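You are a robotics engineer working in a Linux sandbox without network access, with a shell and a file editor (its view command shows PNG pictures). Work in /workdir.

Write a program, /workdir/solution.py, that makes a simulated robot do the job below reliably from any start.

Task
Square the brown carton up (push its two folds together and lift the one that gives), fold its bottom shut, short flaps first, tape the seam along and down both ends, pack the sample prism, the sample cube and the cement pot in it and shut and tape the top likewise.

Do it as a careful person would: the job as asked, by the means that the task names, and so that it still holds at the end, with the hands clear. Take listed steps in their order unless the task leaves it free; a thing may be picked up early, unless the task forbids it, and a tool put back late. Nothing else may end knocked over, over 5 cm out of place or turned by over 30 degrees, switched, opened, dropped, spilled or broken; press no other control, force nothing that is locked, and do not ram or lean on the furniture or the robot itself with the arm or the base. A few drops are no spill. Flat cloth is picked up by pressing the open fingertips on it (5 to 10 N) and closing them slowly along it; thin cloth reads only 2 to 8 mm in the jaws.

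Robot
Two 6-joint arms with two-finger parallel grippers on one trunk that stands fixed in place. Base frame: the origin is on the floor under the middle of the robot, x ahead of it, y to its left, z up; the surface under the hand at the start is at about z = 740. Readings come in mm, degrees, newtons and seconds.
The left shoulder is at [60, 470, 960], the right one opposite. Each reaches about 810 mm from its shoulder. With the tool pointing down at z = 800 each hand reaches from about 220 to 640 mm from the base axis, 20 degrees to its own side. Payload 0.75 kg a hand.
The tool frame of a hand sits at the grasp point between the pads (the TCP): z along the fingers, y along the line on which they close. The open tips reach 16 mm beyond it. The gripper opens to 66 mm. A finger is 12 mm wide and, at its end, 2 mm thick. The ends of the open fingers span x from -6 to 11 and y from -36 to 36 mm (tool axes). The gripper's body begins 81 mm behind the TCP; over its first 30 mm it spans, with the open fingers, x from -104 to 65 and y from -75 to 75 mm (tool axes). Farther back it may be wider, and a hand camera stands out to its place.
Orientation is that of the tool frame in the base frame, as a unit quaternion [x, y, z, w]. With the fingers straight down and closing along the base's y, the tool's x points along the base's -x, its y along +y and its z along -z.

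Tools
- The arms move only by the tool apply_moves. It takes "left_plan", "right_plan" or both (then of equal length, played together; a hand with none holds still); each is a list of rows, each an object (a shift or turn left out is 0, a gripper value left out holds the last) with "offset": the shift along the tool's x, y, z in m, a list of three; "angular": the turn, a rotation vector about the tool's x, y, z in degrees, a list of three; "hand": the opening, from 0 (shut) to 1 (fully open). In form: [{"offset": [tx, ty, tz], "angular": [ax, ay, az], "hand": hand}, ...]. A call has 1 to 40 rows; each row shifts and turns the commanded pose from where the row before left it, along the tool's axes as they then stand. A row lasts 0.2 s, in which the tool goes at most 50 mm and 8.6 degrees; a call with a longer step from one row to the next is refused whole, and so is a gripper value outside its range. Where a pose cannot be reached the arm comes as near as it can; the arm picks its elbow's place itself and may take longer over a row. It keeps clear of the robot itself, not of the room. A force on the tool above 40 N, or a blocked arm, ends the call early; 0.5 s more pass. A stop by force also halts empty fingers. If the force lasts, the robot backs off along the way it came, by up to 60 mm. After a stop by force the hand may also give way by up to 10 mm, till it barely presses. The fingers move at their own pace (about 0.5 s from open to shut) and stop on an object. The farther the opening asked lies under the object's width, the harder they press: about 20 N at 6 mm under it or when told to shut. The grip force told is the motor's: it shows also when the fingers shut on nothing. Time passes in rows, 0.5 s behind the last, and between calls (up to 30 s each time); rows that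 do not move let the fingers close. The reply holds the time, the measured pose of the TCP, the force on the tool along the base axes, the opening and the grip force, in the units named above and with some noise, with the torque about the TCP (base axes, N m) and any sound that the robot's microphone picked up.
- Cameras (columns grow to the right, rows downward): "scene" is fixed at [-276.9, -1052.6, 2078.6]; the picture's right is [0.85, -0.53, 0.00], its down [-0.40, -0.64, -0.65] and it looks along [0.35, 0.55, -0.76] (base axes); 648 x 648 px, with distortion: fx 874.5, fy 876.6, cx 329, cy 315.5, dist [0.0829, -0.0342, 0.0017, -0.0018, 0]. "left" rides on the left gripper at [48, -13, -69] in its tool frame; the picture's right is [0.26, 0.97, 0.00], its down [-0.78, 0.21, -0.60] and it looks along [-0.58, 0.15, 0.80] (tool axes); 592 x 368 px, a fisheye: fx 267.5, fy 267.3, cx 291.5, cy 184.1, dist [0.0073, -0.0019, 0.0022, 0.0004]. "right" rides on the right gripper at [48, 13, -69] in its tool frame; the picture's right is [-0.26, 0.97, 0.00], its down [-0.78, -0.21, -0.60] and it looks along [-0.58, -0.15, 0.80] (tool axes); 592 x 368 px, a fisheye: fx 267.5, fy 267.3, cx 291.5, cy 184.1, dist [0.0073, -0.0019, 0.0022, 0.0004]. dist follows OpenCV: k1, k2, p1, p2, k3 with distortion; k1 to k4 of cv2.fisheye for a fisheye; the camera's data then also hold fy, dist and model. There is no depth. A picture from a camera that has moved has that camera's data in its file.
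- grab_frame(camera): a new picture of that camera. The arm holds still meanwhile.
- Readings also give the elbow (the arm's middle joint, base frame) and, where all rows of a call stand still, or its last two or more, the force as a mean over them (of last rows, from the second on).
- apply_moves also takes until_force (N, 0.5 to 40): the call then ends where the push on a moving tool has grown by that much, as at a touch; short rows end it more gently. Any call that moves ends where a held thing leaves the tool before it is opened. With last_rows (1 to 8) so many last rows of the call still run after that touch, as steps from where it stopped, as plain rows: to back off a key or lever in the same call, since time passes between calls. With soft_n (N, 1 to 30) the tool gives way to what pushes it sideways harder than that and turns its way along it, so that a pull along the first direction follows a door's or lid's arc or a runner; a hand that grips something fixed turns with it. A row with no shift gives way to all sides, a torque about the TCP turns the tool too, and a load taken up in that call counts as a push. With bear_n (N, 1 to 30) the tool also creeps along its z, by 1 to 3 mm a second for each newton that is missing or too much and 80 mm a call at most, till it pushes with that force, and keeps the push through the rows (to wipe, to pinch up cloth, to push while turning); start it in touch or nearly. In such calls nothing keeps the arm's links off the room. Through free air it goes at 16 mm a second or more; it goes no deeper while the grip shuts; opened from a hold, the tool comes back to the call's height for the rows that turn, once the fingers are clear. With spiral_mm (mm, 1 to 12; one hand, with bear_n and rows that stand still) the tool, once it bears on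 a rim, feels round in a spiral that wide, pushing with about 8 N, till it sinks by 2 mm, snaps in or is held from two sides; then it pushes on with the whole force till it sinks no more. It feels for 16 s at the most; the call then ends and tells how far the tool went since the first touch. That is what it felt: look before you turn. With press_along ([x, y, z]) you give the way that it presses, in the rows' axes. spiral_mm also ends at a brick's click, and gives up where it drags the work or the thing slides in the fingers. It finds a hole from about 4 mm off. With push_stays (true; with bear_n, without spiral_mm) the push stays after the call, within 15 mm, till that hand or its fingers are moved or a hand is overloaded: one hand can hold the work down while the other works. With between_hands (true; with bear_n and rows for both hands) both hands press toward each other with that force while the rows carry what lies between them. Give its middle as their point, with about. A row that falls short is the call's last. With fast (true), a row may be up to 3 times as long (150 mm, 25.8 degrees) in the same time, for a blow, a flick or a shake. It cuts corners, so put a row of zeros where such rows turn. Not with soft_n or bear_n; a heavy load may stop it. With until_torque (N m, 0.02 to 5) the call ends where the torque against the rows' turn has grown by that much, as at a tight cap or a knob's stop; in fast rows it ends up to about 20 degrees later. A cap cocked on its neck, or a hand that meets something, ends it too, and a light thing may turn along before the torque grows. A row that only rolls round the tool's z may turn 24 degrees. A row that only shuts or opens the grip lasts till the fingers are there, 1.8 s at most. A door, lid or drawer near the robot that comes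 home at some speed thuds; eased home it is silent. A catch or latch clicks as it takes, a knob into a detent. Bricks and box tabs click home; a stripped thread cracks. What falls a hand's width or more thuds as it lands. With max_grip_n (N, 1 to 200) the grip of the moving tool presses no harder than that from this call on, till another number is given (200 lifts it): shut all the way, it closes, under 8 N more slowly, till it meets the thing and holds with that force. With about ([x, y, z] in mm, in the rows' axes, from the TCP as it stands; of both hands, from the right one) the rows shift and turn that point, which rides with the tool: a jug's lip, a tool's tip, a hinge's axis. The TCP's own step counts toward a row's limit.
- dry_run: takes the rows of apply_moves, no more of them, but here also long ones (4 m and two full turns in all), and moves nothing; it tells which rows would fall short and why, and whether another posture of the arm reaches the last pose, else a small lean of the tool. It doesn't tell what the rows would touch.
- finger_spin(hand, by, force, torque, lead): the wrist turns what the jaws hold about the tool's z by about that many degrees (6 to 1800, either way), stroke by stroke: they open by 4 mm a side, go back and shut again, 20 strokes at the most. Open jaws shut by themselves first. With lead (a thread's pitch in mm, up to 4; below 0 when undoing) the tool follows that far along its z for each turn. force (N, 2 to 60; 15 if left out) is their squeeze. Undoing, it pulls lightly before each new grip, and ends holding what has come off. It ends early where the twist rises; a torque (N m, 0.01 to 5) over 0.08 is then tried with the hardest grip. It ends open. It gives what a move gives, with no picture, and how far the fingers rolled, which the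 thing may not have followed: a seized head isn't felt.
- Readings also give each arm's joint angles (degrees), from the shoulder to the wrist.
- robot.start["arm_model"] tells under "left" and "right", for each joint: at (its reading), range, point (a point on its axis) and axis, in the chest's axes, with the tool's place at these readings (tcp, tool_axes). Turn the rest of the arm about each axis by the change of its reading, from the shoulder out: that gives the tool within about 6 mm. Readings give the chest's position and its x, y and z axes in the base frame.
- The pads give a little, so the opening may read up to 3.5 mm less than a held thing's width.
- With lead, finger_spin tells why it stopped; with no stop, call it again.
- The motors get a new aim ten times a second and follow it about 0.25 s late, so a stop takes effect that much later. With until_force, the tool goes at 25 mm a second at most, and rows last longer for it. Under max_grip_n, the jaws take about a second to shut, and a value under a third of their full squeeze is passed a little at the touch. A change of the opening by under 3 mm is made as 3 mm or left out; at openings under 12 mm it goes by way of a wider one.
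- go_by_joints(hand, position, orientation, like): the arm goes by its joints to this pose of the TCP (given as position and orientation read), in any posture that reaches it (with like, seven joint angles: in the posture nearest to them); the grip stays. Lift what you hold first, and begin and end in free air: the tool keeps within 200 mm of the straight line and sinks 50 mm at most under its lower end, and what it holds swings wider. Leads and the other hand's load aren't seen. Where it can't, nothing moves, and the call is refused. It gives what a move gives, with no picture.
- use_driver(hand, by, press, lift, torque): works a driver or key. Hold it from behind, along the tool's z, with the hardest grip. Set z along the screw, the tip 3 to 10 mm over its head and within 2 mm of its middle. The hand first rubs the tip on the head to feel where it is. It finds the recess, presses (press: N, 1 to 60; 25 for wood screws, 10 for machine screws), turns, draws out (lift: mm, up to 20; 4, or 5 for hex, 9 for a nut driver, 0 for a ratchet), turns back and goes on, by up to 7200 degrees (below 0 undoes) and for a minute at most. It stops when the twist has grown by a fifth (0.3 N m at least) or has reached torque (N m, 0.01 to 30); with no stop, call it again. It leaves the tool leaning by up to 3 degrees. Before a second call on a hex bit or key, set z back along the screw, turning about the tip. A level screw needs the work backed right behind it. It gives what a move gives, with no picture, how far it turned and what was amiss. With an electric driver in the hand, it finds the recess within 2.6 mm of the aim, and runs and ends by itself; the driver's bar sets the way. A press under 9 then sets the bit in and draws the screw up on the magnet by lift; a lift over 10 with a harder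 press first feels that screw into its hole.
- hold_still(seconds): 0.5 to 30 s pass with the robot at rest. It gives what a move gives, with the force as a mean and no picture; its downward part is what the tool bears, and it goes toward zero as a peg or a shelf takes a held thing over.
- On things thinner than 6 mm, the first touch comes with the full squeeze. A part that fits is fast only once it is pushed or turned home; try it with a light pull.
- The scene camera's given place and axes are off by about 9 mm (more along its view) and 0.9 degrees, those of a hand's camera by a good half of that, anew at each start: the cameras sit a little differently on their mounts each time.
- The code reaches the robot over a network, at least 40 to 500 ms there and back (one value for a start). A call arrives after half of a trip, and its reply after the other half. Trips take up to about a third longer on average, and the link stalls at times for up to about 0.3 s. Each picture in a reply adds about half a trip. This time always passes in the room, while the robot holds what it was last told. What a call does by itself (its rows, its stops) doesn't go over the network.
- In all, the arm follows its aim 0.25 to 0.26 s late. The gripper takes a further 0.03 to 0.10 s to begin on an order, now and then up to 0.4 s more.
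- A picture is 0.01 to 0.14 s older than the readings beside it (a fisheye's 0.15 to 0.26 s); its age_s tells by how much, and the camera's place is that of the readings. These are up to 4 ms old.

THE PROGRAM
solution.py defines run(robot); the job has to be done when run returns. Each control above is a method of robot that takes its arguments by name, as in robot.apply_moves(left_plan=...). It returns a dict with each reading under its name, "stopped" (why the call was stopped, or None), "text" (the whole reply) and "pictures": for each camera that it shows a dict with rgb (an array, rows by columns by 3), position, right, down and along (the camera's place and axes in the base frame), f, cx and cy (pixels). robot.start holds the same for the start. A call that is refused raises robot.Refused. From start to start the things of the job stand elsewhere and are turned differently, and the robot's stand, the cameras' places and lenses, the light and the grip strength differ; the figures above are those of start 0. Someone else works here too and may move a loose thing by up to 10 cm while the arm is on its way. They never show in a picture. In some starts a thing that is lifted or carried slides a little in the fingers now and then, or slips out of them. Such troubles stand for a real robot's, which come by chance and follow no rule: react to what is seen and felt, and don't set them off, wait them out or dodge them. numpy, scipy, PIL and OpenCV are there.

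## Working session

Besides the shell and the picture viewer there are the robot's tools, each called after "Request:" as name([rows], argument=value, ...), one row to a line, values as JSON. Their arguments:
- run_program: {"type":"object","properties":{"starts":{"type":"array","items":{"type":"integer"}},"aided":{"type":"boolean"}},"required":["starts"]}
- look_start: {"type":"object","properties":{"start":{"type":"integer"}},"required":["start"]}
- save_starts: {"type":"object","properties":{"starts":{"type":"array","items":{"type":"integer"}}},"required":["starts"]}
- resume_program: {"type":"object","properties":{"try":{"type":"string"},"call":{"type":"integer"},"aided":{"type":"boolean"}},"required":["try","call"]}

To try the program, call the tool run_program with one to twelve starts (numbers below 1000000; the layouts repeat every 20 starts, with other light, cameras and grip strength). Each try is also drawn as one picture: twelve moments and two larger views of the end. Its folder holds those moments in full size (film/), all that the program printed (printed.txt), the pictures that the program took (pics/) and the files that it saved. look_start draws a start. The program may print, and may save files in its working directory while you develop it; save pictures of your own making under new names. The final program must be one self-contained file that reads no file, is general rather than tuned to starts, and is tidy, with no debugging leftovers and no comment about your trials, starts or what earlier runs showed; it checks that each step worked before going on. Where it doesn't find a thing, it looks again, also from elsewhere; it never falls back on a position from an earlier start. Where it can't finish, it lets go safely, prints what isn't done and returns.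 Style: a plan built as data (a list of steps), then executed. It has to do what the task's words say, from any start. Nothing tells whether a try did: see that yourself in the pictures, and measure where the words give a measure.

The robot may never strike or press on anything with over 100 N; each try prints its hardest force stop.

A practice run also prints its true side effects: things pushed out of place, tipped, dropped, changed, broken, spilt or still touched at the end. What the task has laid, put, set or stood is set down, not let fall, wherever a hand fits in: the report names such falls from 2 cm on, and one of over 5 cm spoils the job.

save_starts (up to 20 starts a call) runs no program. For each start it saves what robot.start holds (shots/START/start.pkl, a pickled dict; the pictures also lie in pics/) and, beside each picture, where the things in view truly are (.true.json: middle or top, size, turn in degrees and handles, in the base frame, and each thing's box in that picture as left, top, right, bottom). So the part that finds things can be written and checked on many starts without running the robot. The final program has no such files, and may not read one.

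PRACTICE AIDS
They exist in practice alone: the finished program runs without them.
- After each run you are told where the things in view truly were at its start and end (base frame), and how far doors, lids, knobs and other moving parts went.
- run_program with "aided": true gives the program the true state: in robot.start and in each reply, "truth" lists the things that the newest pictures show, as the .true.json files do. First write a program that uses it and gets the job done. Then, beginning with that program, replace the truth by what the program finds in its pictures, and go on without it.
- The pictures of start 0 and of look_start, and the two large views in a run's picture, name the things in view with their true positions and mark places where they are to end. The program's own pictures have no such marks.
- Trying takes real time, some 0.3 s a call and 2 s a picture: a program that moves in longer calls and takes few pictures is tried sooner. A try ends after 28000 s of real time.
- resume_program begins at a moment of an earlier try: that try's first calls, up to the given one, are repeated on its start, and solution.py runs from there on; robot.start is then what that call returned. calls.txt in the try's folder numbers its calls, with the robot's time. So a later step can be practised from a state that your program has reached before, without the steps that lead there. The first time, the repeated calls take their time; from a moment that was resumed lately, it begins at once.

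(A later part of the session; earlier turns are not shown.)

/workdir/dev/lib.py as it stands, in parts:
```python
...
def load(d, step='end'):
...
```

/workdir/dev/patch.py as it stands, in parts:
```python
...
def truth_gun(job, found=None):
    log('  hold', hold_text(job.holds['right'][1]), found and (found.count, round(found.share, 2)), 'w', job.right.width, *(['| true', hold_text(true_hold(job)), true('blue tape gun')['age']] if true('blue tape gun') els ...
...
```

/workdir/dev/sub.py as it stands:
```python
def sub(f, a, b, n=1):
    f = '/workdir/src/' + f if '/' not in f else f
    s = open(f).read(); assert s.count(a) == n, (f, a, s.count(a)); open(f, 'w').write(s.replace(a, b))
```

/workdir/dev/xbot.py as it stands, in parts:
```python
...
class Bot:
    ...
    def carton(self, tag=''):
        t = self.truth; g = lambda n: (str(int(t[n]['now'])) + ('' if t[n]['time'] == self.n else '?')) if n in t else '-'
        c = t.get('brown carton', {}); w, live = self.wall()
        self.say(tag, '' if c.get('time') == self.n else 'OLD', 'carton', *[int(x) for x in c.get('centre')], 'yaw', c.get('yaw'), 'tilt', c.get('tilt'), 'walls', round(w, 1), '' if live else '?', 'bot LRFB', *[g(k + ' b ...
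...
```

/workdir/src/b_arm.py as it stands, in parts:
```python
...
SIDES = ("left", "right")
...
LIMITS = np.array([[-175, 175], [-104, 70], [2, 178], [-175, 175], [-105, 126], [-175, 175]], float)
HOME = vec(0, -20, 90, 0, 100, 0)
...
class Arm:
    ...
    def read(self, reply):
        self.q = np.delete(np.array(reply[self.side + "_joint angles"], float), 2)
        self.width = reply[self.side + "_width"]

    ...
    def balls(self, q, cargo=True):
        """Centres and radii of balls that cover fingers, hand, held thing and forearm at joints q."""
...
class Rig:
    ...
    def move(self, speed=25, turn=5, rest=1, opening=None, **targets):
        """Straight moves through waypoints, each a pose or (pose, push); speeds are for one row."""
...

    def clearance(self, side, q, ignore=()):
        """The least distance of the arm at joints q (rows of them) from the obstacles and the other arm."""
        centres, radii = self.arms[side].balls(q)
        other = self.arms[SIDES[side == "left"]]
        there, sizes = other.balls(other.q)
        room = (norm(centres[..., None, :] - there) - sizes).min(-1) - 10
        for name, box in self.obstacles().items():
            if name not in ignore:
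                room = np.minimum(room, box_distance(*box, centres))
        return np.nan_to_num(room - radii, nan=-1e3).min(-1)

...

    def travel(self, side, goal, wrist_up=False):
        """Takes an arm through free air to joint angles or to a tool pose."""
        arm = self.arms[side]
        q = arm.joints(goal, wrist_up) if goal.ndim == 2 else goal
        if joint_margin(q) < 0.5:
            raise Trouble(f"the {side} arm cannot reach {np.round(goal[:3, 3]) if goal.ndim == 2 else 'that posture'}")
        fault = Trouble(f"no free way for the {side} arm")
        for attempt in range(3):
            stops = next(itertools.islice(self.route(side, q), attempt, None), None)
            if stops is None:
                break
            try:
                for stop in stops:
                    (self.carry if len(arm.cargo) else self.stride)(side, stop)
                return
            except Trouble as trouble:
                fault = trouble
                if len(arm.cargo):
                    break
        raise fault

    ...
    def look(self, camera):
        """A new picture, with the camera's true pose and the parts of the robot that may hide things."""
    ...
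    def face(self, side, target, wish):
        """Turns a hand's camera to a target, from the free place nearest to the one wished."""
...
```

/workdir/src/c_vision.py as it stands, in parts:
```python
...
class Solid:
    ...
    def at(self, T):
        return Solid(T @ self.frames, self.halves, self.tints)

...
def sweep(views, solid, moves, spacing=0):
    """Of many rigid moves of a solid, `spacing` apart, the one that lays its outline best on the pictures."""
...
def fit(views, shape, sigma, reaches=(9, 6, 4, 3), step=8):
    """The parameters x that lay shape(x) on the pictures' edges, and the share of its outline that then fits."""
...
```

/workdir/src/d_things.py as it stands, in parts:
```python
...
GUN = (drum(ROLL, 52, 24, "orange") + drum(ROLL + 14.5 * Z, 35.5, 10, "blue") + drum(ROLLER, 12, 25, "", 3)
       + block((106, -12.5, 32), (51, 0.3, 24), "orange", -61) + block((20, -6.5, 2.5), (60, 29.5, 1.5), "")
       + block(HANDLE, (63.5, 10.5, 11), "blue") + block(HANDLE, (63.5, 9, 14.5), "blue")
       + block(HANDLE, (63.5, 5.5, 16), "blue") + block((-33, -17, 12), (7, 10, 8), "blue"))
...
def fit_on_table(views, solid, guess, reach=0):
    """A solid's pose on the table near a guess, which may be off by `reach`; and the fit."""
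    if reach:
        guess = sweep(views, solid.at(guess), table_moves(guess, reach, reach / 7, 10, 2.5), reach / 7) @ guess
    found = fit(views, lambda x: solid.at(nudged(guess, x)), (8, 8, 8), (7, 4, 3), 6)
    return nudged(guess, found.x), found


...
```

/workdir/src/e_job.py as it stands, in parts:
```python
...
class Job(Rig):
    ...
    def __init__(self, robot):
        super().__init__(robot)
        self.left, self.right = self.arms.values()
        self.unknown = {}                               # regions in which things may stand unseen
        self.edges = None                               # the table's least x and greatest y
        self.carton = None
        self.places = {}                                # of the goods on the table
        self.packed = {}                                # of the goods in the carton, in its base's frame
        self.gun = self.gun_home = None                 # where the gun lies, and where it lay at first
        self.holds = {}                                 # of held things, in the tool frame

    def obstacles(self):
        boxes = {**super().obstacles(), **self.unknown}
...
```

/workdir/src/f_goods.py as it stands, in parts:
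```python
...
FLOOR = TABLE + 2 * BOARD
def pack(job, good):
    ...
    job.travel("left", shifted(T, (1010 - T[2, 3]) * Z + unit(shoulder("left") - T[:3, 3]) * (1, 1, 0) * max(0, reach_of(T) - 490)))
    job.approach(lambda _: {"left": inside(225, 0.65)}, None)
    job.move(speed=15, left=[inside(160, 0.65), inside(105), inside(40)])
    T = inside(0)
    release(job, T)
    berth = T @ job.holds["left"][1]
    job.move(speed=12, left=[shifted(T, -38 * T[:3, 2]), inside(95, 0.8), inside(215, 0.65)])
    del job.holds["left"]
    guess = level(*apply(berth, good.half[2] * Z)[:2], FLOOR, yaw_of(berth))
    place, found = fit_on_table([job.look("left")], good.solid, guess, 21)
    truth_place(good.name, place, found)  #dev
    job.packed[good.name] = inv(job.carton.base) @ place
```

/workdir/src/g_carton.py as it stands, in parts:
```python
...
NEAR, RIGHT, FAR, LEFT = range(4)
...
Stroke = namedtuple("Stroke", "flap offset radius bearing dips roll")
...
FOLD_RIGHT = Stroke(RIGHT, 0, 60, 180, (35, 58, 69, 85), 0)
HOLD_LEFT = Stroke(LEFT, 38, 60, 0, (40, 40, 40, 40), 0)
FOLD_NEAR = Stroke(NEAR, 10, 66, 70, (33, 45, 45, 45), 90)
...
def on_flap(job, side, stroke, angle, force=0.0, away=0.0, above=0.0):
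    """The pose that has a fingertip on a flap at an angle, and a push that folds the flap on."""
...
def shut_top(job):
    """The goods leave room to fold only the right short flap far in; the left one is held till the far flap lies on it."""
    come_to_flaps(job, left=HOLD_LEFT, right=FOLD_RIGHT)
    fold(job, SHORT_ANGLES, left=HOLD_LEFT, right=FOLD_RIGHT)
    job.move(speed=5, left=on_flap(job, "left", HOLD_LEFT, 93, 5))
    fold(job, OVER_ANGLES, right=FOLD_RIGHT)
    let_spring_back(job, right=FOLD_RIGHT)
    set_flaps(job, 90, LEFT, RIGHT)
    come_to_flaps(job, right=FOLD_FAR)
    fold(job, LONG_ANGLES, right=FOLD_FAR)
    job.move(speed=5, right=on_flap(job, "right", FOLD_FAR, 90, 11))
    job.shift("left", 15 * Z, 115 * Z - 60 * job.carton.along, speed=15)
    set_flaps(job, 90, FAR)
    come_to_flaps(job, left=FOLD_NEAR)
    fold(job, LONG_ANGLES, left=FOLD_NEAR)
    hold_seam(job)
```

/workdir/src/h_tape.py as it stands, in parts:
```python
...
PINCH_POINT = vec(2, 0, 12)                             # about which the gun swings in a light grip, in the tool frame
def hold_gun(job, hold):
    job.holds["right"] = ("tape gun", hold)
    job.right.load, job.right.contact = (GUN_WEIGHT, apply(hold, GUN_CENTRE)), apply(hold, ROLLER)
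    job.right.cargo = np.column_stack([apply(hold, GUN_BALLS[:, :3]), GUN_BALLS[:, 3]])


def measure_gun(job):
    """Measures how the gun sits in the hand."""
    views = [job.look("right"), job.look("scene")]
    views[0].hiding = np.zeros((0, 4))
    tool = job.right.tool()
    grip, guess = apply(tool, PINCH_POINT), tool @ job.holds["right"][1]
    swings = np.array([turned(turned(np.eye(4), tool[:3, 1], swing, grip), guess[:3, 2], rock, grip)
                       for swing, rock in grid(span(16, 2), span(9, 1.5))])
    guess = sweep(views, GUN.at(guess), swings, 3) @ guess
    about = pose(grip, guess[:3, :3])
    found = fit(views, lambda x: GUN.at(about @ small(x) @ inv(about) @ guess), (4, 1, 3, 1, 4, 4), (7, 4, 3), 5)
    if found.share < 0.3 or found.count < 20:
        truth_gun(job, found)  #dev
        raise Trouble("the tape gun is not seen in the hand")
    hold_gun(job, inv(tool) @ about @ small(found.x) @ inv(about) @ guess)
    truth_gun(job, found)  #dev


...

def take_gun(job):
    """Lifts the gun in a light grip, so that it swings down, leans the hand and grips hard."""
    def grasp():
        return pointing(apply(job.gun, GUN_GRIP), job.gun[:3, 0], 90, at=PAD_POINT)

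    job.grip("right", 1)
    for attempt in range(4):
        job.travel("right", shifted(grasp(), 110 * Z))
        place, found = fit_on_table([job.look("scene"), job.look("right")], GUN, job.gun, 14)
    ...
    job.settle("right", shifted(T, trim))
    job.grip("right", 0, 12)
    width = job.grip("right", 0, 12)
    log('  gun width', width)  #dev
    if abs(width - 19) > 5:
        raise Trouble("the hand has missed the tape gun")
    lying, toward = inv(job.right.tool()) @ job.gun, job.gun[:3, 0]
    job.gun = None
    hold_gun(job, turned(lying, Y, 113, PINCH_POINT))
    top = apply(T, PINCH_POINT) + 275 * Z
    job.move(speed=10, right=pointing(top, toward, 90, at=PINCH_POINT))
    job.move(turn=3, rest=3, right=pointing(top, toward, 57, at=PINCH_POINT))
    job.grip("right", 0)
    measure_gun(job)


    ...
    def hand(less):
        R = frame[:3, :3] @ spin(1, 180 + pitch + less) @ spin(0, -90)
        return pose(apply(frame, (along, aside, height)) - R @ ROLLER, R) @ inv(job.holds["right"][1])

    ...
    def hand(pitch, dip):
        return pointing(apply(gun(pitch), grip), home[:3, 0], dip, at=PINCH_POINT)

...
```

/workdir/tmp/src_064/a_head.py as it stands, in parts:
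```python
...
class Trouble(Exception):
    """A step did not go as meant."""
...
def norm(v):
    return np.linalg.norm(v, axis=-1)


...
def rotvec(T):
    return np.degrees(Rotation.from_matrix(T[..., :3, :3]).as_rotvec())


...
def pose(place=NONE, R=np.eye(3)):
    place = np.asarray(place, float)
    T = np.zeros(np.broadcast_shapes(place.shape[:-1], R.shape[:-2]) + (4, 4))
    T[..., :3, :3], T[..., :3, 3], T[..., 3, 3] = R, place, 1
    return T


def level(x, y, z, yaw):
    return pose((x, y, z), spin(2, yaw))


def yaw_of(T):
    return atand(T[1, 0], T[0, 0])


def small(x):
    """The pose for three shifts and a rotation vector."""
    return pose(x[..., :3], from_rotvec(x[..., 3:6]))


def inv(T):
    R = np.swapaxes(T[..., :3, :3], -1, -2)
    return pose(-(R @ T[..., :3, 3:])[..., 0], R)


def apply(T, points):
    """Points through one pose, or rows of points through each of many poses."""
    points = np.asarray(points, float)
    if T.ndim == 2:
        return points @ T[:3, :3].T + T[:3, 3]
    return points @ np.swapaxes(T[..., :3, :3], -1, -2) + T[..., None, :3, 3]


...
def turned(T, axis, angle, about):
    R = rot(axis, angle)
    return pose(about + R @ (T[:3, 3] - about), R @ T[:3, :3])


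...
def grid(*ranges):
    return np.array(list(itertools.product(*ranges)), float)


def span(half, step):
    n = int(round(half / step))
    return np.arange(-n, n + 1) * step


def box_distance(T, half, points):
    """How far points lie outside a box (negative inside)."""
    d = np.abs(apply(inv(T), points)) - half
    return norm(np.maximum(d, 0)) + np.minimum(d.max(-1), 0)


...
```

View /workdir/tmp/s.png

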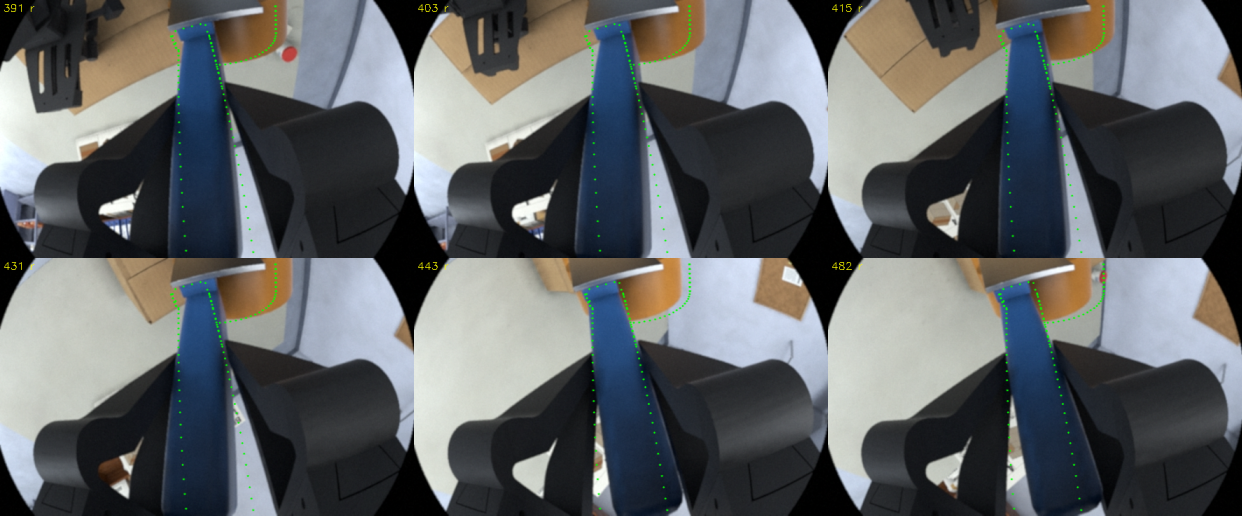

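```bash
cd /workdir; cat > /tmp/e.py <<'EOF'
import sys; sys.path.insert(0,'dev')
from sub import sub
s=open('src/h_tape.py').read()
a=s.index('def measure_gun('); b=s.index('def take_gun(')
s=s[:a]+'''def fit_held_gun(job, views, swing, sigma):
    """How the gun sits in the hand by some pictures, the hand's own first; and the fit."""
    views[0].hiding = np.zeros((0, 4))
    tool = job.right.tool()
    grip, guess = apply(tool, PINCH_POINT), tool @ job.seat
    moves = np.array([turned(turned(np.eye(4), tool[:3, 1], pivot, grip), guess[:3, 2], rock, grip)
                      for pivot, rock in grid(span(swing, 2), span(12, 1.5))])
    guess = sweep(views, GUN.at(guess), moves, 3) @ guess
    about = pose(grip, guess[:3, :3])
    found = fit(views, lambda x: GUN.at(about @ small(x) @ inv(about) @ guess), sigma, step=5)
    return inv(tool) @ about @ small(found.x) @ inv(about) @ guess, found


def measure_gun(job):
    """Measures how the gun sits in the hand."""
    hold, found = fit_held_gun(job, [job.look("right"), job.look("scene")], 16, (4, 1, 3, 1, 4, 4))
    if found.share < 0.3 or found.count < 20:
        truth_gun(job, found)  #dev
        raise Trouble("the tape gun is not seen in the hand")
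    job.seat = hold
    hold_gun(job, hold)
    truth_gun(job, found)  #dev


def follow_gun(job):
    """Measures how far the gun has rocked between the fingers, as it does under load."""
    hold, found = fit_held_gun(job, [job.look("right")], 0, (1, 1.5, 0.5, 3, 2, 6))
    if job.right.width < 12:
        raise Trouble("the tape gun has left the hand")
    if found.share > 0.35 and found.count > 20:
        hold_gun(job, turned(job.seat, job.seat[:3, 2], rotvec(inv(job.seat) @ hold)[2], PINCH_POINT))
    truth_gun(job, found)  #dev


'''+s[b:]
open('src/h_tape.py','w').write(s)
sub('src/h_tape.py','''    hold_gun(job, turned(lying, Y, 113, PINCH_POINT))
''','''    job.seat = turned(lying, Y, 113, PINCH_POINT)
    hold_gun(job, job.seat)
''')
sub('src/e_job.py','''        self.holds = {}                                 # of held things, in the tool frame
''','''        self.holds = {}                                 # of held things, in the tool frame
        self.seat = None                                # the held gun's pose there when it bears no load
''')
s=open('src/b_arm.py').read()
a=s.index('    def clearance('); b=s.index('    def travel(')
s=s[:a]+'''    def rooms(self, side, q, ignore=()):
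        """The distances of the arm at joints q (rows of them) from the other arm and from each obstacle."""
        centres, radii = self.arms[side].balls(q)
        other = self.arms[SIDES[side == "left"]]
        there, sizes = other.balls(other.q)
        rooms = [(norm(centres[..., None, :] - there) - sizes).min(-1) - 10]
        rooms += [box_distance(*box, centres) for name, box in self.obstacles().items() if name not in ignore]
        return np.nan_to_num(np.stack(rooms, -1) - radii[:, None], nan=-1e3).min(-2)

    def clearance(self, side, q, ignore=()):
        return self.rooms(side, q, ignore).min(-1)

    def route(self, side, q):
        """Joint waypoints to q that keep clear of everything, the plainest first."""
        start = self.arms[side].aim
        need = np.minimum(18, self.rooms(side, np.array([start, q])).min(0) - 3)

        def raised(p, by):
            return np.maximum(p - (0, by, 0, 0, 0, 0), LIMITS[:, 0] + 5)

        lifts = (15, 30, 45)
        options = [[]] + [[raised(p, by)] for by in lifts for p in (start, q)]
        options += [[raised(start, by), raised(q, by)] for by in lifts]
        options += [[raised(start, a), HOME, raised(q, b)] for a in (0, 30) for b in (0, 30)]
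        rated = []
        for vias in options:
            stops = [start] + vias + [q]
            rooms = self.rooms(side, np.vstack([np.linspace(a, b, 30) for a, b in zip(stops, stops[1:])])).min(0)
            if (rooms >= need).all():
                yield stops[1:]
            rated.append(((rooms - np.minimum(0, need - 12)).min(), stops[1:]))
        room, stops = max(rated, key=lambda r: r[0])
        if room > 0:
            yield stops

'''+s[b:]
open('src/b_arm.py','w').write(s)
EOF
python3 /tmp/e.py; dev/build; python3 dev/fake.py all 2>&1 | grep -i trouble| cut -c1-260; dev/build from 71 "pack cube"
```

```text
runs/071_start11 call 565 pack cube
```

Request:
resume_program(try="071_start11", call=565, aided=true)

```text
start 11: the program ran to its end; ended at 1072 s after 120 calls; force stops 0; side effects: sp carton left top is still touched; sp carton front top is still touched; sp carton back top is still touched; picture: runs/072_start11/film.png
truly, at the start (base frame, mm): brown carton middle [428.0, -152.0, 742.0], turned -99.0 degrees; sample prism middle [659.0, 99.0, 760.0], turned 51.0 degrees; brown carton inside top [379.0, -144.0, 828.0], turned -99.0 degrees; sample cube middle [403.0, 93.0, 765.0], turned 10.0 degrees; cement pot middle [538.0, 189.0, 763.0], turned 44.0 degrees; brown carton left bottom flap middle [340.0, -102.0, 749.0], turned to 0.0 degrees (shut 90.0, open 0.0); brown carton front bottom flap middle [330.0, -136.0, 742.0], turned to 0.0 degrees (shut 90.0, open 0.0); brown carton back bottom flap middle [304.0, -304.0, 752.0], turned to 0.0 degrees (shut 90.0, open 0.0); brown carton left wall middle [434.0, -117.0, 749.0], turned to 2.0 degrees (shut 90.0, open 0.0); brown carton back wall middle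 [402.0, -320.0, 752.0], turned to 178.0 degrees (shut 90.0, open 0.0); brown carton left top flap middle [527.0, -132.0, 749.0], turned to 0.0 degrees (shut 90.0, open 0.0); brown carton front top flap middle [526.0, -167.0, 742.0], turned to 0.0 degrees (shut 90.0, open 0.0); brown carton back top flap middle [500.0, -335.0, 752.0], turned to 0.0 degrees (shut 90.0, open 0.0)
truly, at the end (base frame, mm): brown carton middle [419.0, -73.0, 797.0], turned -90.0 degrees; sample prism middle [385.0, -48.0, 767.0], turned -89.0 degrees; brown carton front top flap middle [392.0, -73.0, 887.0], turned to 38.5 degrees (shut 90.0, open 0.0); brown carton left top flap middle [334.0, 4.0, 839.0], turned to 104.0 degrees (shut 90.0, open 0.0); brown carton left wall middle [332.0, 46.0, 797.0], turned to 87.9 degrees (shut 90.0, open 0.0); brown carton back top flap middle [243.0, -79.0, 896.0], turned to -3.0 degrees (shut 90.0, open 0.0); brown carton back wall middle [246.0, -79.0, 797.0], turned to 92.1 degrees (shut 90.0, open 0.0); brown carton right top flap middle [331.0, -154.0, 849.0], turned to 89.7 degrees (shut 90.0, open 0.0); brown carton back bottom flap middle [289.0, -79.0, 742.0], turned to 90.0 degrees (shut 90.0, open 0.0); brown carton right wall middle [333.0, -198.0, 797.0], turned to 87.9 degrees (shut 90.0, open 0.0); brown carton right bottom flap middle [331.0, -154.0, 745.0], turned to 89.7 degrees (shut 90.0, open 0.0)
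truly, parts that move: brown carton left bottom flap turns from 90 (shut) to 0 (open) degrees: 0 at the start, 0 to 90.4 on the way, 89.8 at the end; brown carton front bottom flap turns from 90 (shut) to 0 (open) degrees: 0 at the start, 0 to 90.3 on the way, 90 at the end; brown carton back bottom flap turns from 90 (shut) to 0 (open) degrees: 0 at the start, 0 to 90.3 on the way, 90 at the end; brown carton left wall turns from 90 (shut) to 0 (open) degrees: 2 at the start, 2 to 88 on the way, 87.9 at the end; brown carton back wall turns from 90 (shut) to 0 (open) degrees: 178 at the start, 92 to 178 on the way, 92.1 at the end; brown carton left top flap turns from 90 (shut) to 0 (open) degrees: 0 at the start, 0 to 104 on the way, 104 at the end; brown carton front top flap turns from 90 (shut) to 0 (open) degrees: 0 at the start, -0.3 to 38.5 on the way, 38.5 at the end; brown carton back top flap turns from 90 (shut) to 0 (open) degrees: 0 at the start, -3 to 1.4 on the way, -3 at the end
ion.py", line 2003, in run
    step.action(job, *step.arguments)
    ~~~~~~~~~~~^^^^^^^^^^^^^^^^^^^^^^
  File "solution.py", line 1786, in shut_top
    fold(job, LONG_ANGLES, right=FOLD_FAR)
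    ~~~~^^^^^^^^^^^^^^^^^^^^^^^^^^^^^^^^^^
  File "solution.py", line 1723, in fold
    raise Trouble(f"a flap does not fold beyond {angle} degrees")
<run_path>.Trouble: a flap does not fold beyond 66 degrees
```

```bash
cd /workdir; dev/lg 72 | grep -v candidate | cut -c1-215 | grep -v '^ *File\|^    ' | sed 's/cent \[/[/; s/tilt 90//'
```

```text
[565] ===== pack cube clock 0 cpu 0
[570]   seen sample cube [541.25 132.11] 54.88 (37, 0.66) | true [537.0, 138.0, 765.0] yaw 56.0 tilt 0
[580]   held sample cube [539.18 132.98 840.3 ] width 49.7 | true [534.0, 139.0, 840.0] yaw 56.0 tilt 1
[585]   carton upright [338.91 -80.03] -88.76 shear 96.05 [0 3 0 0] (18, 'l', 112, 0.75) front wall [425. -69. 798.] | true [424.0, -70.0, 797.0] yaw -89.0  88.0 0 0 0 0
[598]   seen sample cube [ 311.49 -123.69] -10.96 (2, 0.29) | true [330.0, -92.0, 771.0] yaw 2.0 tilt 5
[598] ===== pack pot clock 945 cpu 1
[604]   seen cement pot [613.13 269.46] -28.05 (30, 1.0) | true [608.0, 277.0, 763.0] yaw 36.0 tilt 0
[615]   held cement pot [612.4  268.55 839.11] width 52.7 | true [606.0, 274.0, 839.0] yaw 36.0 tilt 0
[620]   carton upright [339.75 -79.44] -88.48 shear 91.48 [-1  2  0  0] (18, 'l', 146, 0.76) front wall [426. -75. 798.] | true [424.0, -70.0, 797.0] yaw -89.0  88.0 0 0 0 0
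[633]   seen cement pot [335.52 -40.31] -98.56 (9, 0.45) | true [332.0, -34.0, 770.0] yaw -25.0 tilt 0
[633] ===== shut top clock 1002 cpu 2
[646]   carton upright [338.17 -80.26] -89.47 shear 92.95 [1 3 0 0] (18, 'lr', 175, 0.89) front wall [425. -75. 798.] | true [424.0, -70.0, 797.0] yaw -89.0  88.0 0 0 0 0
[648]   fold 0 l lag 2.2 f 0.0 e [-1.16  2.11 -1.32] r lag 1.1 f 0.0 e [-0.89 -1.12 -2.08] 0 0 0 0 [424.0, -70.0, 797.0] yaw -89.0 
[649]   fold 15 l lag 1.4 f 3.3 e [ 1.11  1.67 -0.45] r lag 1.3 f 2.9 e [ 1.28 -2.22 -3.48] 0 14 0 15 [424.0, -70.0, 797.0] yaw -89.0 
[650]   fold 30 l lag 1.7 f 5.1 e [ 0.92  2.51 -0.86] r lag 1.6 f 4.5 e [ 0.04 -2.26 -0.78] 0 28 0 28 [424.0, -70.0, 797.0] yaw -89.0 
[651]   fold 45 l lag 0.1 f 6.3 e [ 0.81  1.64 -1.4 ] r lag 0.8 f 5.5 e [-0.39 -2.31 -1.17] 0 42 0 44 [424.0, -70.0, 797.0] yaw -89.0 
[652]   fold 60 l lag -1.2 f 6.9 e [ 0.16  1.32 -2.18] r lag 0.6 f 6.3 e [ 0.12 -2.61 -0.85] 0 59 0 61 [424.0, -70.0, 797.0] yaw -89.0 
[653]   fold 75 l lag -3.1 f 6.6 e [ 0.04  2.42 -3.91] r lag -0.1 f 6.7 e [ 0.03 -2.53 -0.81] 0 76 0 80 [424.0, -70.0, 797.0] yaw -89.0 
[654]   fold 90 l lag -3.8 f 6.0 e [-0.44  2.79 -3.79] r lag -3.3 f 6.8 e [-0.33 -4.02 -3.29] 0 97 0 96 [424.0, -70.0, 797.0] yaw -89.0 
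[656]   fold 105 r lag -4.3 f 5.4 e [-1.74 -3.25 -3.66] 0 113 0 99 [424.0, -70.0, 797.0] yaw -89.0 
[657]   fold 120 r lag -3.1 f 4.3 e [-1.23 -3.04 -1.87] 0 128 0 99 [424.0, -70.0, 797.0] yaw -89.0 
[658]   fold 135 r lag -4.1 f 3.7 e [ 0.19 -3.38 -2.35] 0 144 0 99 [424.0, -70.0, 797.0] yaw -89.0 
[659]   fold 146 r lag -1.2 f 3.0 e [-0.85 -1.79  0.38] 0 153 0 99 [424.0, -70.0, 797.0] yaw -89.0 
[660]   fold 152 r lag -0.6 f 2.8 e [-0.99 -1.    0.45] 0 157 0 99 [424.0, -70.0, 797.0] yaw -89.0 
[661]   fold 152 r lag -0.2 f 2.8 e [-0.32 -0.69  0.84] 0 157 0 99 [424.0, -70.0, 797.0] yaw -89.0 
[669]   carton upright [339.08 -77.56] -88.72 shear 89.83 [-1 90  0 90] (18, 'r', 169, 0.97) front wall [426. -76. 798.] | true [424.0, -70.0, 797.0] yaw -89.0  87.9 0 89 0 100
[671]   fold 0 r lag 2.6 f 0.0 e [ 2.62 -1.34 -0.79] 1 89 0 100 [424.0, -70.0, 797.0] yaw -89.0 
[672]   fold 8 r lag 0.7 f 2.8 e [ 0.88 -1.09 -1.26] 7 89 0 100 [424.0, -70.0, 797.0] yaw -89.0 
[673]   fold 16 r lag 1.6 f 4.6 e [ 2.09 -0.69 -1.58] 10 89 0 100 [421.0, -71.0, 797.0] yaw -90.0 
[674]   fold 24 r lag 4.8 f 5.9 e [ 5.24 -0.67  0.09] 14 89 0 100 [420.0, -72.0, 797.0] yaw -90.0 
[675]   fold 24 r lag 4.3 f 6.7 e [ 4.56 -1.19  0.29] 15 89 0 100 [420.0, -72.0, 797.0] yaw -90.0 
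[676]   fold 32 r lag -1.2 f 8.2 e [-0.48 -0.46 -1.49] 28 89 0 100 [420.0, -72.0, 797.0] yaw -90.0 
[677]   fold 42 r lag 4.4 f 8.6 e [ 4.14 -0.35  2.01] 33 89 0 100 [420.0, -72.0, 797.0] yaw -90.0 
[678]   fold 54 r lag 12.9 f 10.0 e [ 9.47 -0.93  9.09] 34 89 0 101 [419.0, -73.0, 797.0] yaw -90.0 
[679]   fold 54 r lag 13.1 f 11.7 e [ 9.83 -0.82  9.04] 35 89 -1 101 [419.0, -73.0, 797.0] yaw -90.0 
[680]   fold 54 r lag 12.4 f 11.7 e [ 9.4  -1.1   8.54] 35 89 -1 101 [419.0, -73.0, 797.0] yaw -90.0 
[681]   fold 54 r lag 12.4 f 11.7 e [ 9.4  -1.1   8.54] 35 89 -1 101 [419.0, -73.0, 797.0] yaw -90.0 
[682]   fold 66 r lag 21.7 f 12.1 e [15.06 -1.1  17.03] 37 89 -2 103 [419.0, -73.0, 797.0] yaw -90.0 
[683]   fold 66 r lag 20.8 f 12.1 e [13.96 -0.81 16.53] 37 89 -2 103 [419.0, -73.0, 797.0] yaw -90.0 
[684]   fold 66 r lag 21.6 f 12.1 e [14.05 -0.75 17.38] 38 89 -3 103 [419.0, -73.0, 797.0] yaw -90.0 
[685]   fold 66 r lag 20.9 f 12.1 e [13.62 -1.03 16.88] 38 89 -3 104 [419.0, -73.0, 797.0] yaw -90.0 
[685] Traceback (most recent call last):
<run_path>.Trouble: a flap does not fold beyond 66 degrees

[685] end clock 1072 cpu 4
```

View /workdir/runs/072_start11/film.png

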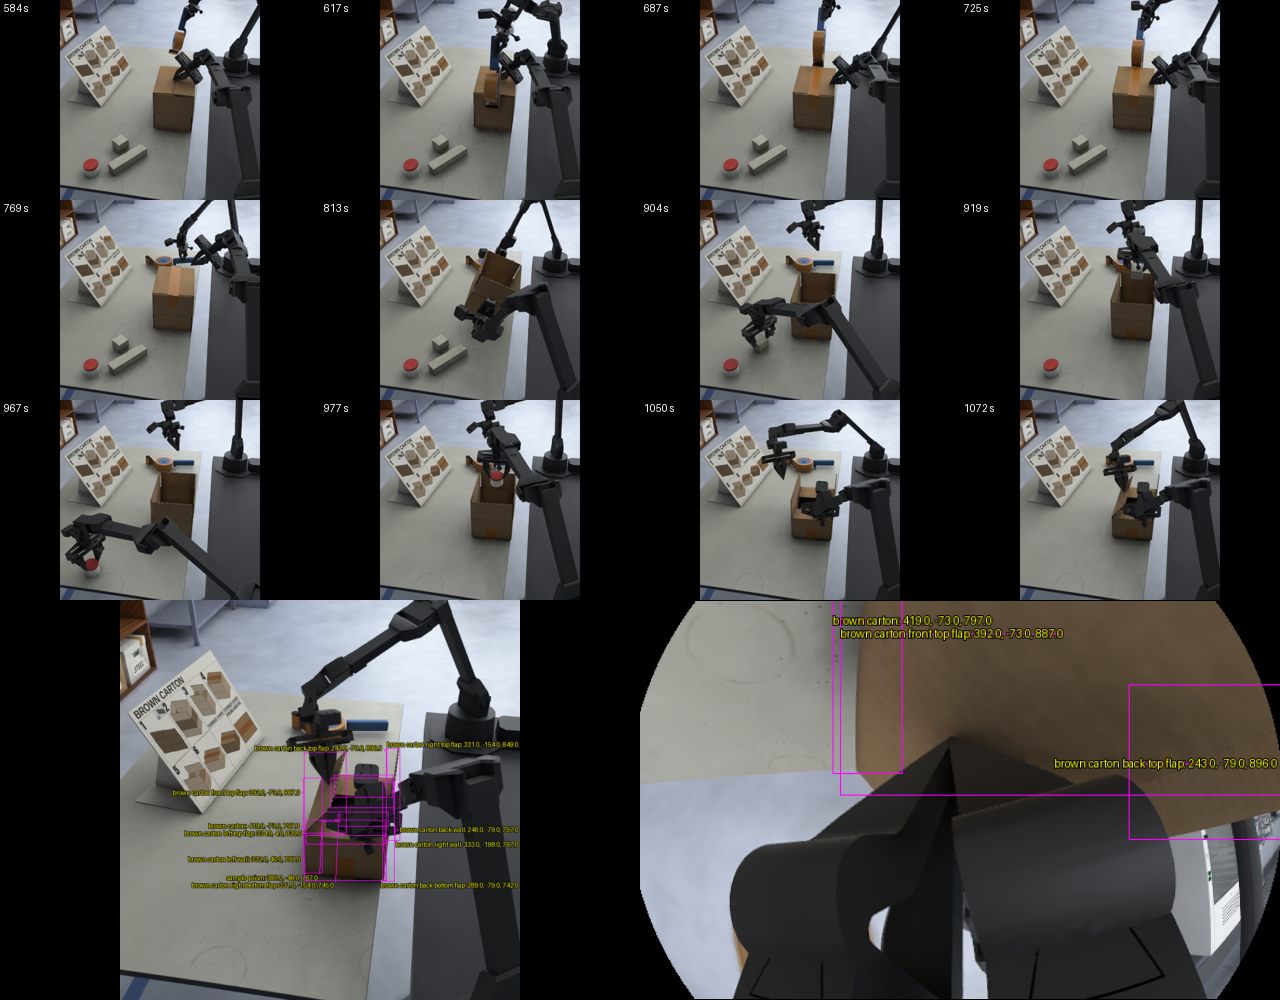

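```bash
cd /workdir; ls -t dev/x*.py | head -12; grep -l "38" dev/x4*.py dev/x5*.py 2>/dev/null
```

```text
dev/x43.py
dev/x42.py
dev/x41.py
dev/x40.py
dev/x39.py
dev/x38.py
dev/x36.py
dev/x37.py
dev/x35.py
dev/x34.py
dev/x33.py
dev/x32.py
dev/x40.py
dev/x42.py
dev/x43.py
```

```bash
cd /workdir; sed -n '/def shut/,$p' dev/x43.py | cut -c1-260; grep -n -A8 "def flap_pose\|def fpose\|def ori" dev/*.py | head -50 | cut -c1-220
```

```text
def shut(b, c, a, over=160):
    """c: middle of the walls"""
    n = np.cross(Z, a)
    def S(s, phi, rho=60):
        o = SIGN[s] * a; p = c + 120*o + 52*Z + rho * (cosd(phi)*Z - sind(phi)*o) + 4 * (cosd(phi)*o + sind(phi)*Z)
        if s == 'left': return tip(p - 38 * n, -o, 40, at=(2.5, 0, 16))
        return tip(p, -o, 35 + phi * 35 / 135 + max(0, phi - 130) * .3, at=(0, 0, 16))
    b.glide(**{s: config(b, s, shifted(S(s, 0), 40*SIGN[s]*a + 90*Z), 0) for s in SIDES}, hands={s: 0 for s in SIDES})
    b.move(**{s: shifted(S(s, 0), 30*SIGN[s]*a) for s in SIDES})
    track(b, lambda phi: {s: S(s, phi) for s in SIDES}, [-10, 0, 15, 30, 45, 60, 75, 90], show=False, gain=.5); b.status('90'); b.carton()
    b.move(left=(S('left', 92), -3.5*Z), right=[(S('right', phi), b.push['right']) for phi in (105, 120, 135, 148, over)], speed=8, rest=1); b.status('over'); b.carton(); b.look('scene')
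    b.move(right=[S('right', phi) for phi in (130, 110, 90, 70, 50)], speed=12)
    def pt(o, phi, rho, al): return c + al*a + 85*o + 55.5*Z + rho * (cosd(phi)*Z - sind(phi)*o) + 5 * (cosd(phi)*o + sind(phi)*Z)
    L = lambda p, el: tip(p, rot(Z, 70) @ a, el, roll=90, at=(2.5, 0, 16)); R = lambda p: tip(p, rot(Z, 210) @ a, 50, roll=0, at=(0, 0, 16))
    l = lambda phi, rho=66: L(pt(-n, phi, rho, 15), 33 + max(phi, 0) / 90 * 12); r = lambda phi, rho=62: R(pt(n, phi, rho, 48))
    b.move(right=[shifted(S('right', 50), 80*Z + 30*a), shifted(r(0), 35*n + 70*Z + 30*a), shifted(r(0), 25*n)], speed=25); b.look('scene'); b.status('ready'); b.carton()
    track(b, lambda phi: {'right': r(phi)}, [-10, 0, 10, 20, 30, 45, 60, 75, 88], show=False, gain=.5); b.status('far'); b.carton()
    b.move(right=(r(90), -9*Z), rest=1); b.status(); b.carton(); b.look('scene')
    T = b.cmd('left'); b.move(left=[shifted(T, 15 * Z), shifted(T, 130*Z - 60*a)], speed=15); b.carton()
    b.move(left=[shifted(l(0), -35*n + 100*Z - 30*a), shifted(l(0), -25*n)], speed=25); b.look('scene'); b.carton()
    track(b, lambda phi: {'left': l(phi)}, [-10, 0, 10, 20, 30, 45, 60, 75, 86], show=False, gain=.5); b.status('near'); b.carton()
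    b.move(left=(l(84, 66), -3*Z), speed=5); b.move(left=(l(85, 96), -3*Z + 2*n), speed=5, rest=1); b.status(); b.carton()
    b.move(left=(l(90, 96), -12*Z), speed=5, rest=2); b.status('press'); b.carton()
    b.move(right=shifted(r(90), 30*Z), speed=8); b.move(right=shifted(r(90), 100*Z + 100*a)); b.look('scene'); b.status('alone'); b.carton()
def main(b):
    c = vec(319.5, -84.3, 0); a = heading(-90); n = np.cross(Z, a)
    def inbox(al, nn, z, lean, tilt): return reachy(b, lambda l: pose(c + al*a + nn*n + z*Z, rot(a, tilt) @ rot(n, -l) @ aim(-Z, x=-a)), lean)
    LOAD['left'] = (1, vec(0, 0, 15))
    T = b.cmd('left'); b.move(left=shifted(T, (1020 - T[2, 3]) * Z), speed=20)
    b.move(left=[inbox(-44, -4, z, 0, 0) for z in (1015, 950, 900, 860, 810)], speed=20, rest=1)
    b.move(left=inbox(-44, -4, 789, 0, 0), speed=5, rest=1); b.status('down', ['left'])
    LOAD['left'] = (0, vec(0, 0, 15))
    b.grip('left', 1); b.look('left')
    b.move(left=[inbox(-44, -4, z, 0, 0) for z in (830, 870, 930, 1000)], speed=20); b.look('left'); b.look('scene'); b.say(b.truth['cement pot'])
    shut(b, c + 799 * Z, a)
```

```bash
cd /workdir; cat > /tmp/e.py <<'EOF'
import sys; sys.path.insert(0,'dev')
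from sub import sub
sub('src/g_carton.py','HOLD_LEFT = Stroke(LEFT, 38, 60, 0, (40, 40, 40, 40), 0)','HOLD_LEFT = Stroke(LEFT, 42, 42, 0, (33, 33, 33, 33), 0)')
sub('src/g_carton.py','''    job.move(speed=5, left=on_flap(job, "left", HOLD_LEFT, 93, 5))
''','''    job.move(speed=5, left=on_flap(job, "left", HOLD_LEFT, 92, 7))
''')
sub('src/f_goods.py','''    guess = level(*apply(berth, good.half[2] * Z)[:2], FLOOR, yaw_of(berth))
    place, found = fit_on_table([job.look("left")], good.solid, guess, 21)
''','''    guess = level(*apply(berth, good.half[2] * Z)[:2], FLOOR, yaw_of(berth))
    job.face("left", guess[:3, 3], apply(job.carton.base, (-30, -10, 290)))
    place, found = fit_on_table([job.look("left")], good.solid, guess, 21)
''')
EOF
python3 /tmp/e.py; dev/build from 71 "pack prism"
```

```text
runs/071_start11 call 533 pack prism
```

Request:
resume_program(try="071_start11", call=533, aided=true)

```text
start 11: the program ran to its end; ended at 1195 s after 227 calls; force stops 0; side effects: sp gun is still touched; sp carton back top is still touched; picture: runs/073_start11/film.png
truly, at the start (base frame, mm): brown carton middle [428.0, -152.0, 742.0], turned -99.0 degrees; sample prism middle [659.0, 99.0, 760.0], turned 51.0 degrees; brown carton inside top [379.0, -144.0, 828.0], turned -99.0 degrees; sample cube middle [403.0, 93.0, 765.0], turned 10.0 degrees; cement pot middle [538.0, 189.0, 763.0], turned 44.0 degrees; brown carton left bottom flap middle [340.0, -102.0, 749.0], turned to 0.0 degrees (shut 90.0, open 0.0); brown carton front bottom flap middle [330.0, -136.0, 742.0], turned to 0.0 degrees (shut 90.0, open 0.0); brown carton back bottom flap middle [304.0, -304.0, 752.0], turned to 0.0 degrees (shut 90.0, open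 0.0); brown carton left wall middle [434.0, -117.0, 749.0], turned to 2.0 degrees (shut 90.0, open 0.0); brown carton back wall middle [402.0, -320.0, 752.0], turned to 178.0 degrees (shut 90.0, open 0.0); brown carton left top flap middle [527.0, -132.0, 749.0], turned to 0.0 degrees (shut 90.0, open 0.0); brown carton front top flap middle [526.0, -167.0, 742.0], turned to 0.0 degrees (shut 90.0, open 0.0); brown carton back top flap middle [500.0, -335.0, 752.0], turned to 0.0 degrees (shut 90.0, open 0.0)
truly, at the end (base frame, mm): brown carton middle [397.0, -38.0, 797.0], turned -82.0 degrees; sample prism middle [362.0, -19.0, 767.0], turned -81.0 degrees; sample cube middle [308.0, -73.0, 771.0], turned 10.0 degrees; brown carton back top flap middle [269.0, -62.0, 853.0], turned to 90.3 degrees (shut 90.0, open 0.0); brown carton right top flap middle [322.0, -131.0, 849.0], turned to 90.0 degrees (shut 90.0, open 0.0); brown carton left top flap middle [302.0, 25.0, 849.0], turned to 90.0 degrees (shut 90.0, open 0.0); brown carton front top flap middle [389.0, -39.0, 895.0], turned to 11.0 degrees (shut 90.0, open 0.0); brown carton back wall middle [226.0, -68.0, 797.0], turned to 92.0 degrees (shut 90.0, open 0.0); blue tape gun middle [278.0, 62.0, 968.0], turned 138.0 degrees; brown carton front bottom flap middle [355.0, -44.0, 742.0], turned to 90.0 degrees (shut 90.0, open 0.0); brown carton right wall middle [329.0, -174.0, 797.0], turned to 88.0 degrees (shut 90.0, open 0.0); brown carton right bottom flap middle [322.0, -131.0, 745.0], turned to 89.7 degrees (shut 90.0, open 0.0); brown carton left wall middle [294.0, 68.0, 797.0], turned to 88.0 degrees (shut 90.0, open 0.0)
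truly, parts that move: brown carton left bottom flap turns from 90 (shut) to 0 (open) degrees: 0 at the start, 0 to 90.4 on the way, 89.8 at the end; brown carton front bottom flap turns from 90 (shut) to 0 (open) degrees: 0 at the start, 0 to 90.3 on the way, 90 at the end; brown carton back bottom flap turns from 90 (shut) to 0 (open) degrees: 0 at the start, 0 to 90.3 on the way, 89.9 at the end; brown carton left wall turns from 90 (shut) to 0 (open) degrees: 2 at the start, 2 to 88.1 on the way, 88 at the end; brown carton back wall turns from 90 (shut) to 0 (open) degrees: 178 at the start, 91.9 to 178 on the way, 92 at the end; brown carton left top flap turns from 90 (shut) to 0 (open) degrees: 0 at the start, 0 to 103.7 on the way, 90 at the end; brown carton front top flap turns from 90 (shut) to 0 (open) degrees: 0 at the start, -0.3 to 32.2 on the way, 11 at the end; brown carton back top flap turns from 90 (shut) to 0 (open) degrees: 0 at the start, -0.8 to 90.3 on the way, 90.3 at the end
ack (most recent call last):
  File "solution.py", line 2058, in run
    try: _run(robot)
         ~~~~^^^^^^^
  File "solution.py", line 2004, in run
    step.action(job, *step.arguments)
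    ~~~~~~~~~~~^^^^^^^^^^^^^^^^^^^^^^
  File "solution.py", line 1931, in tape_seam
    raise Trouble("the tape does not take on the carton's end")
<run_path>.Trouble: the tape does not take on the carton's end
```

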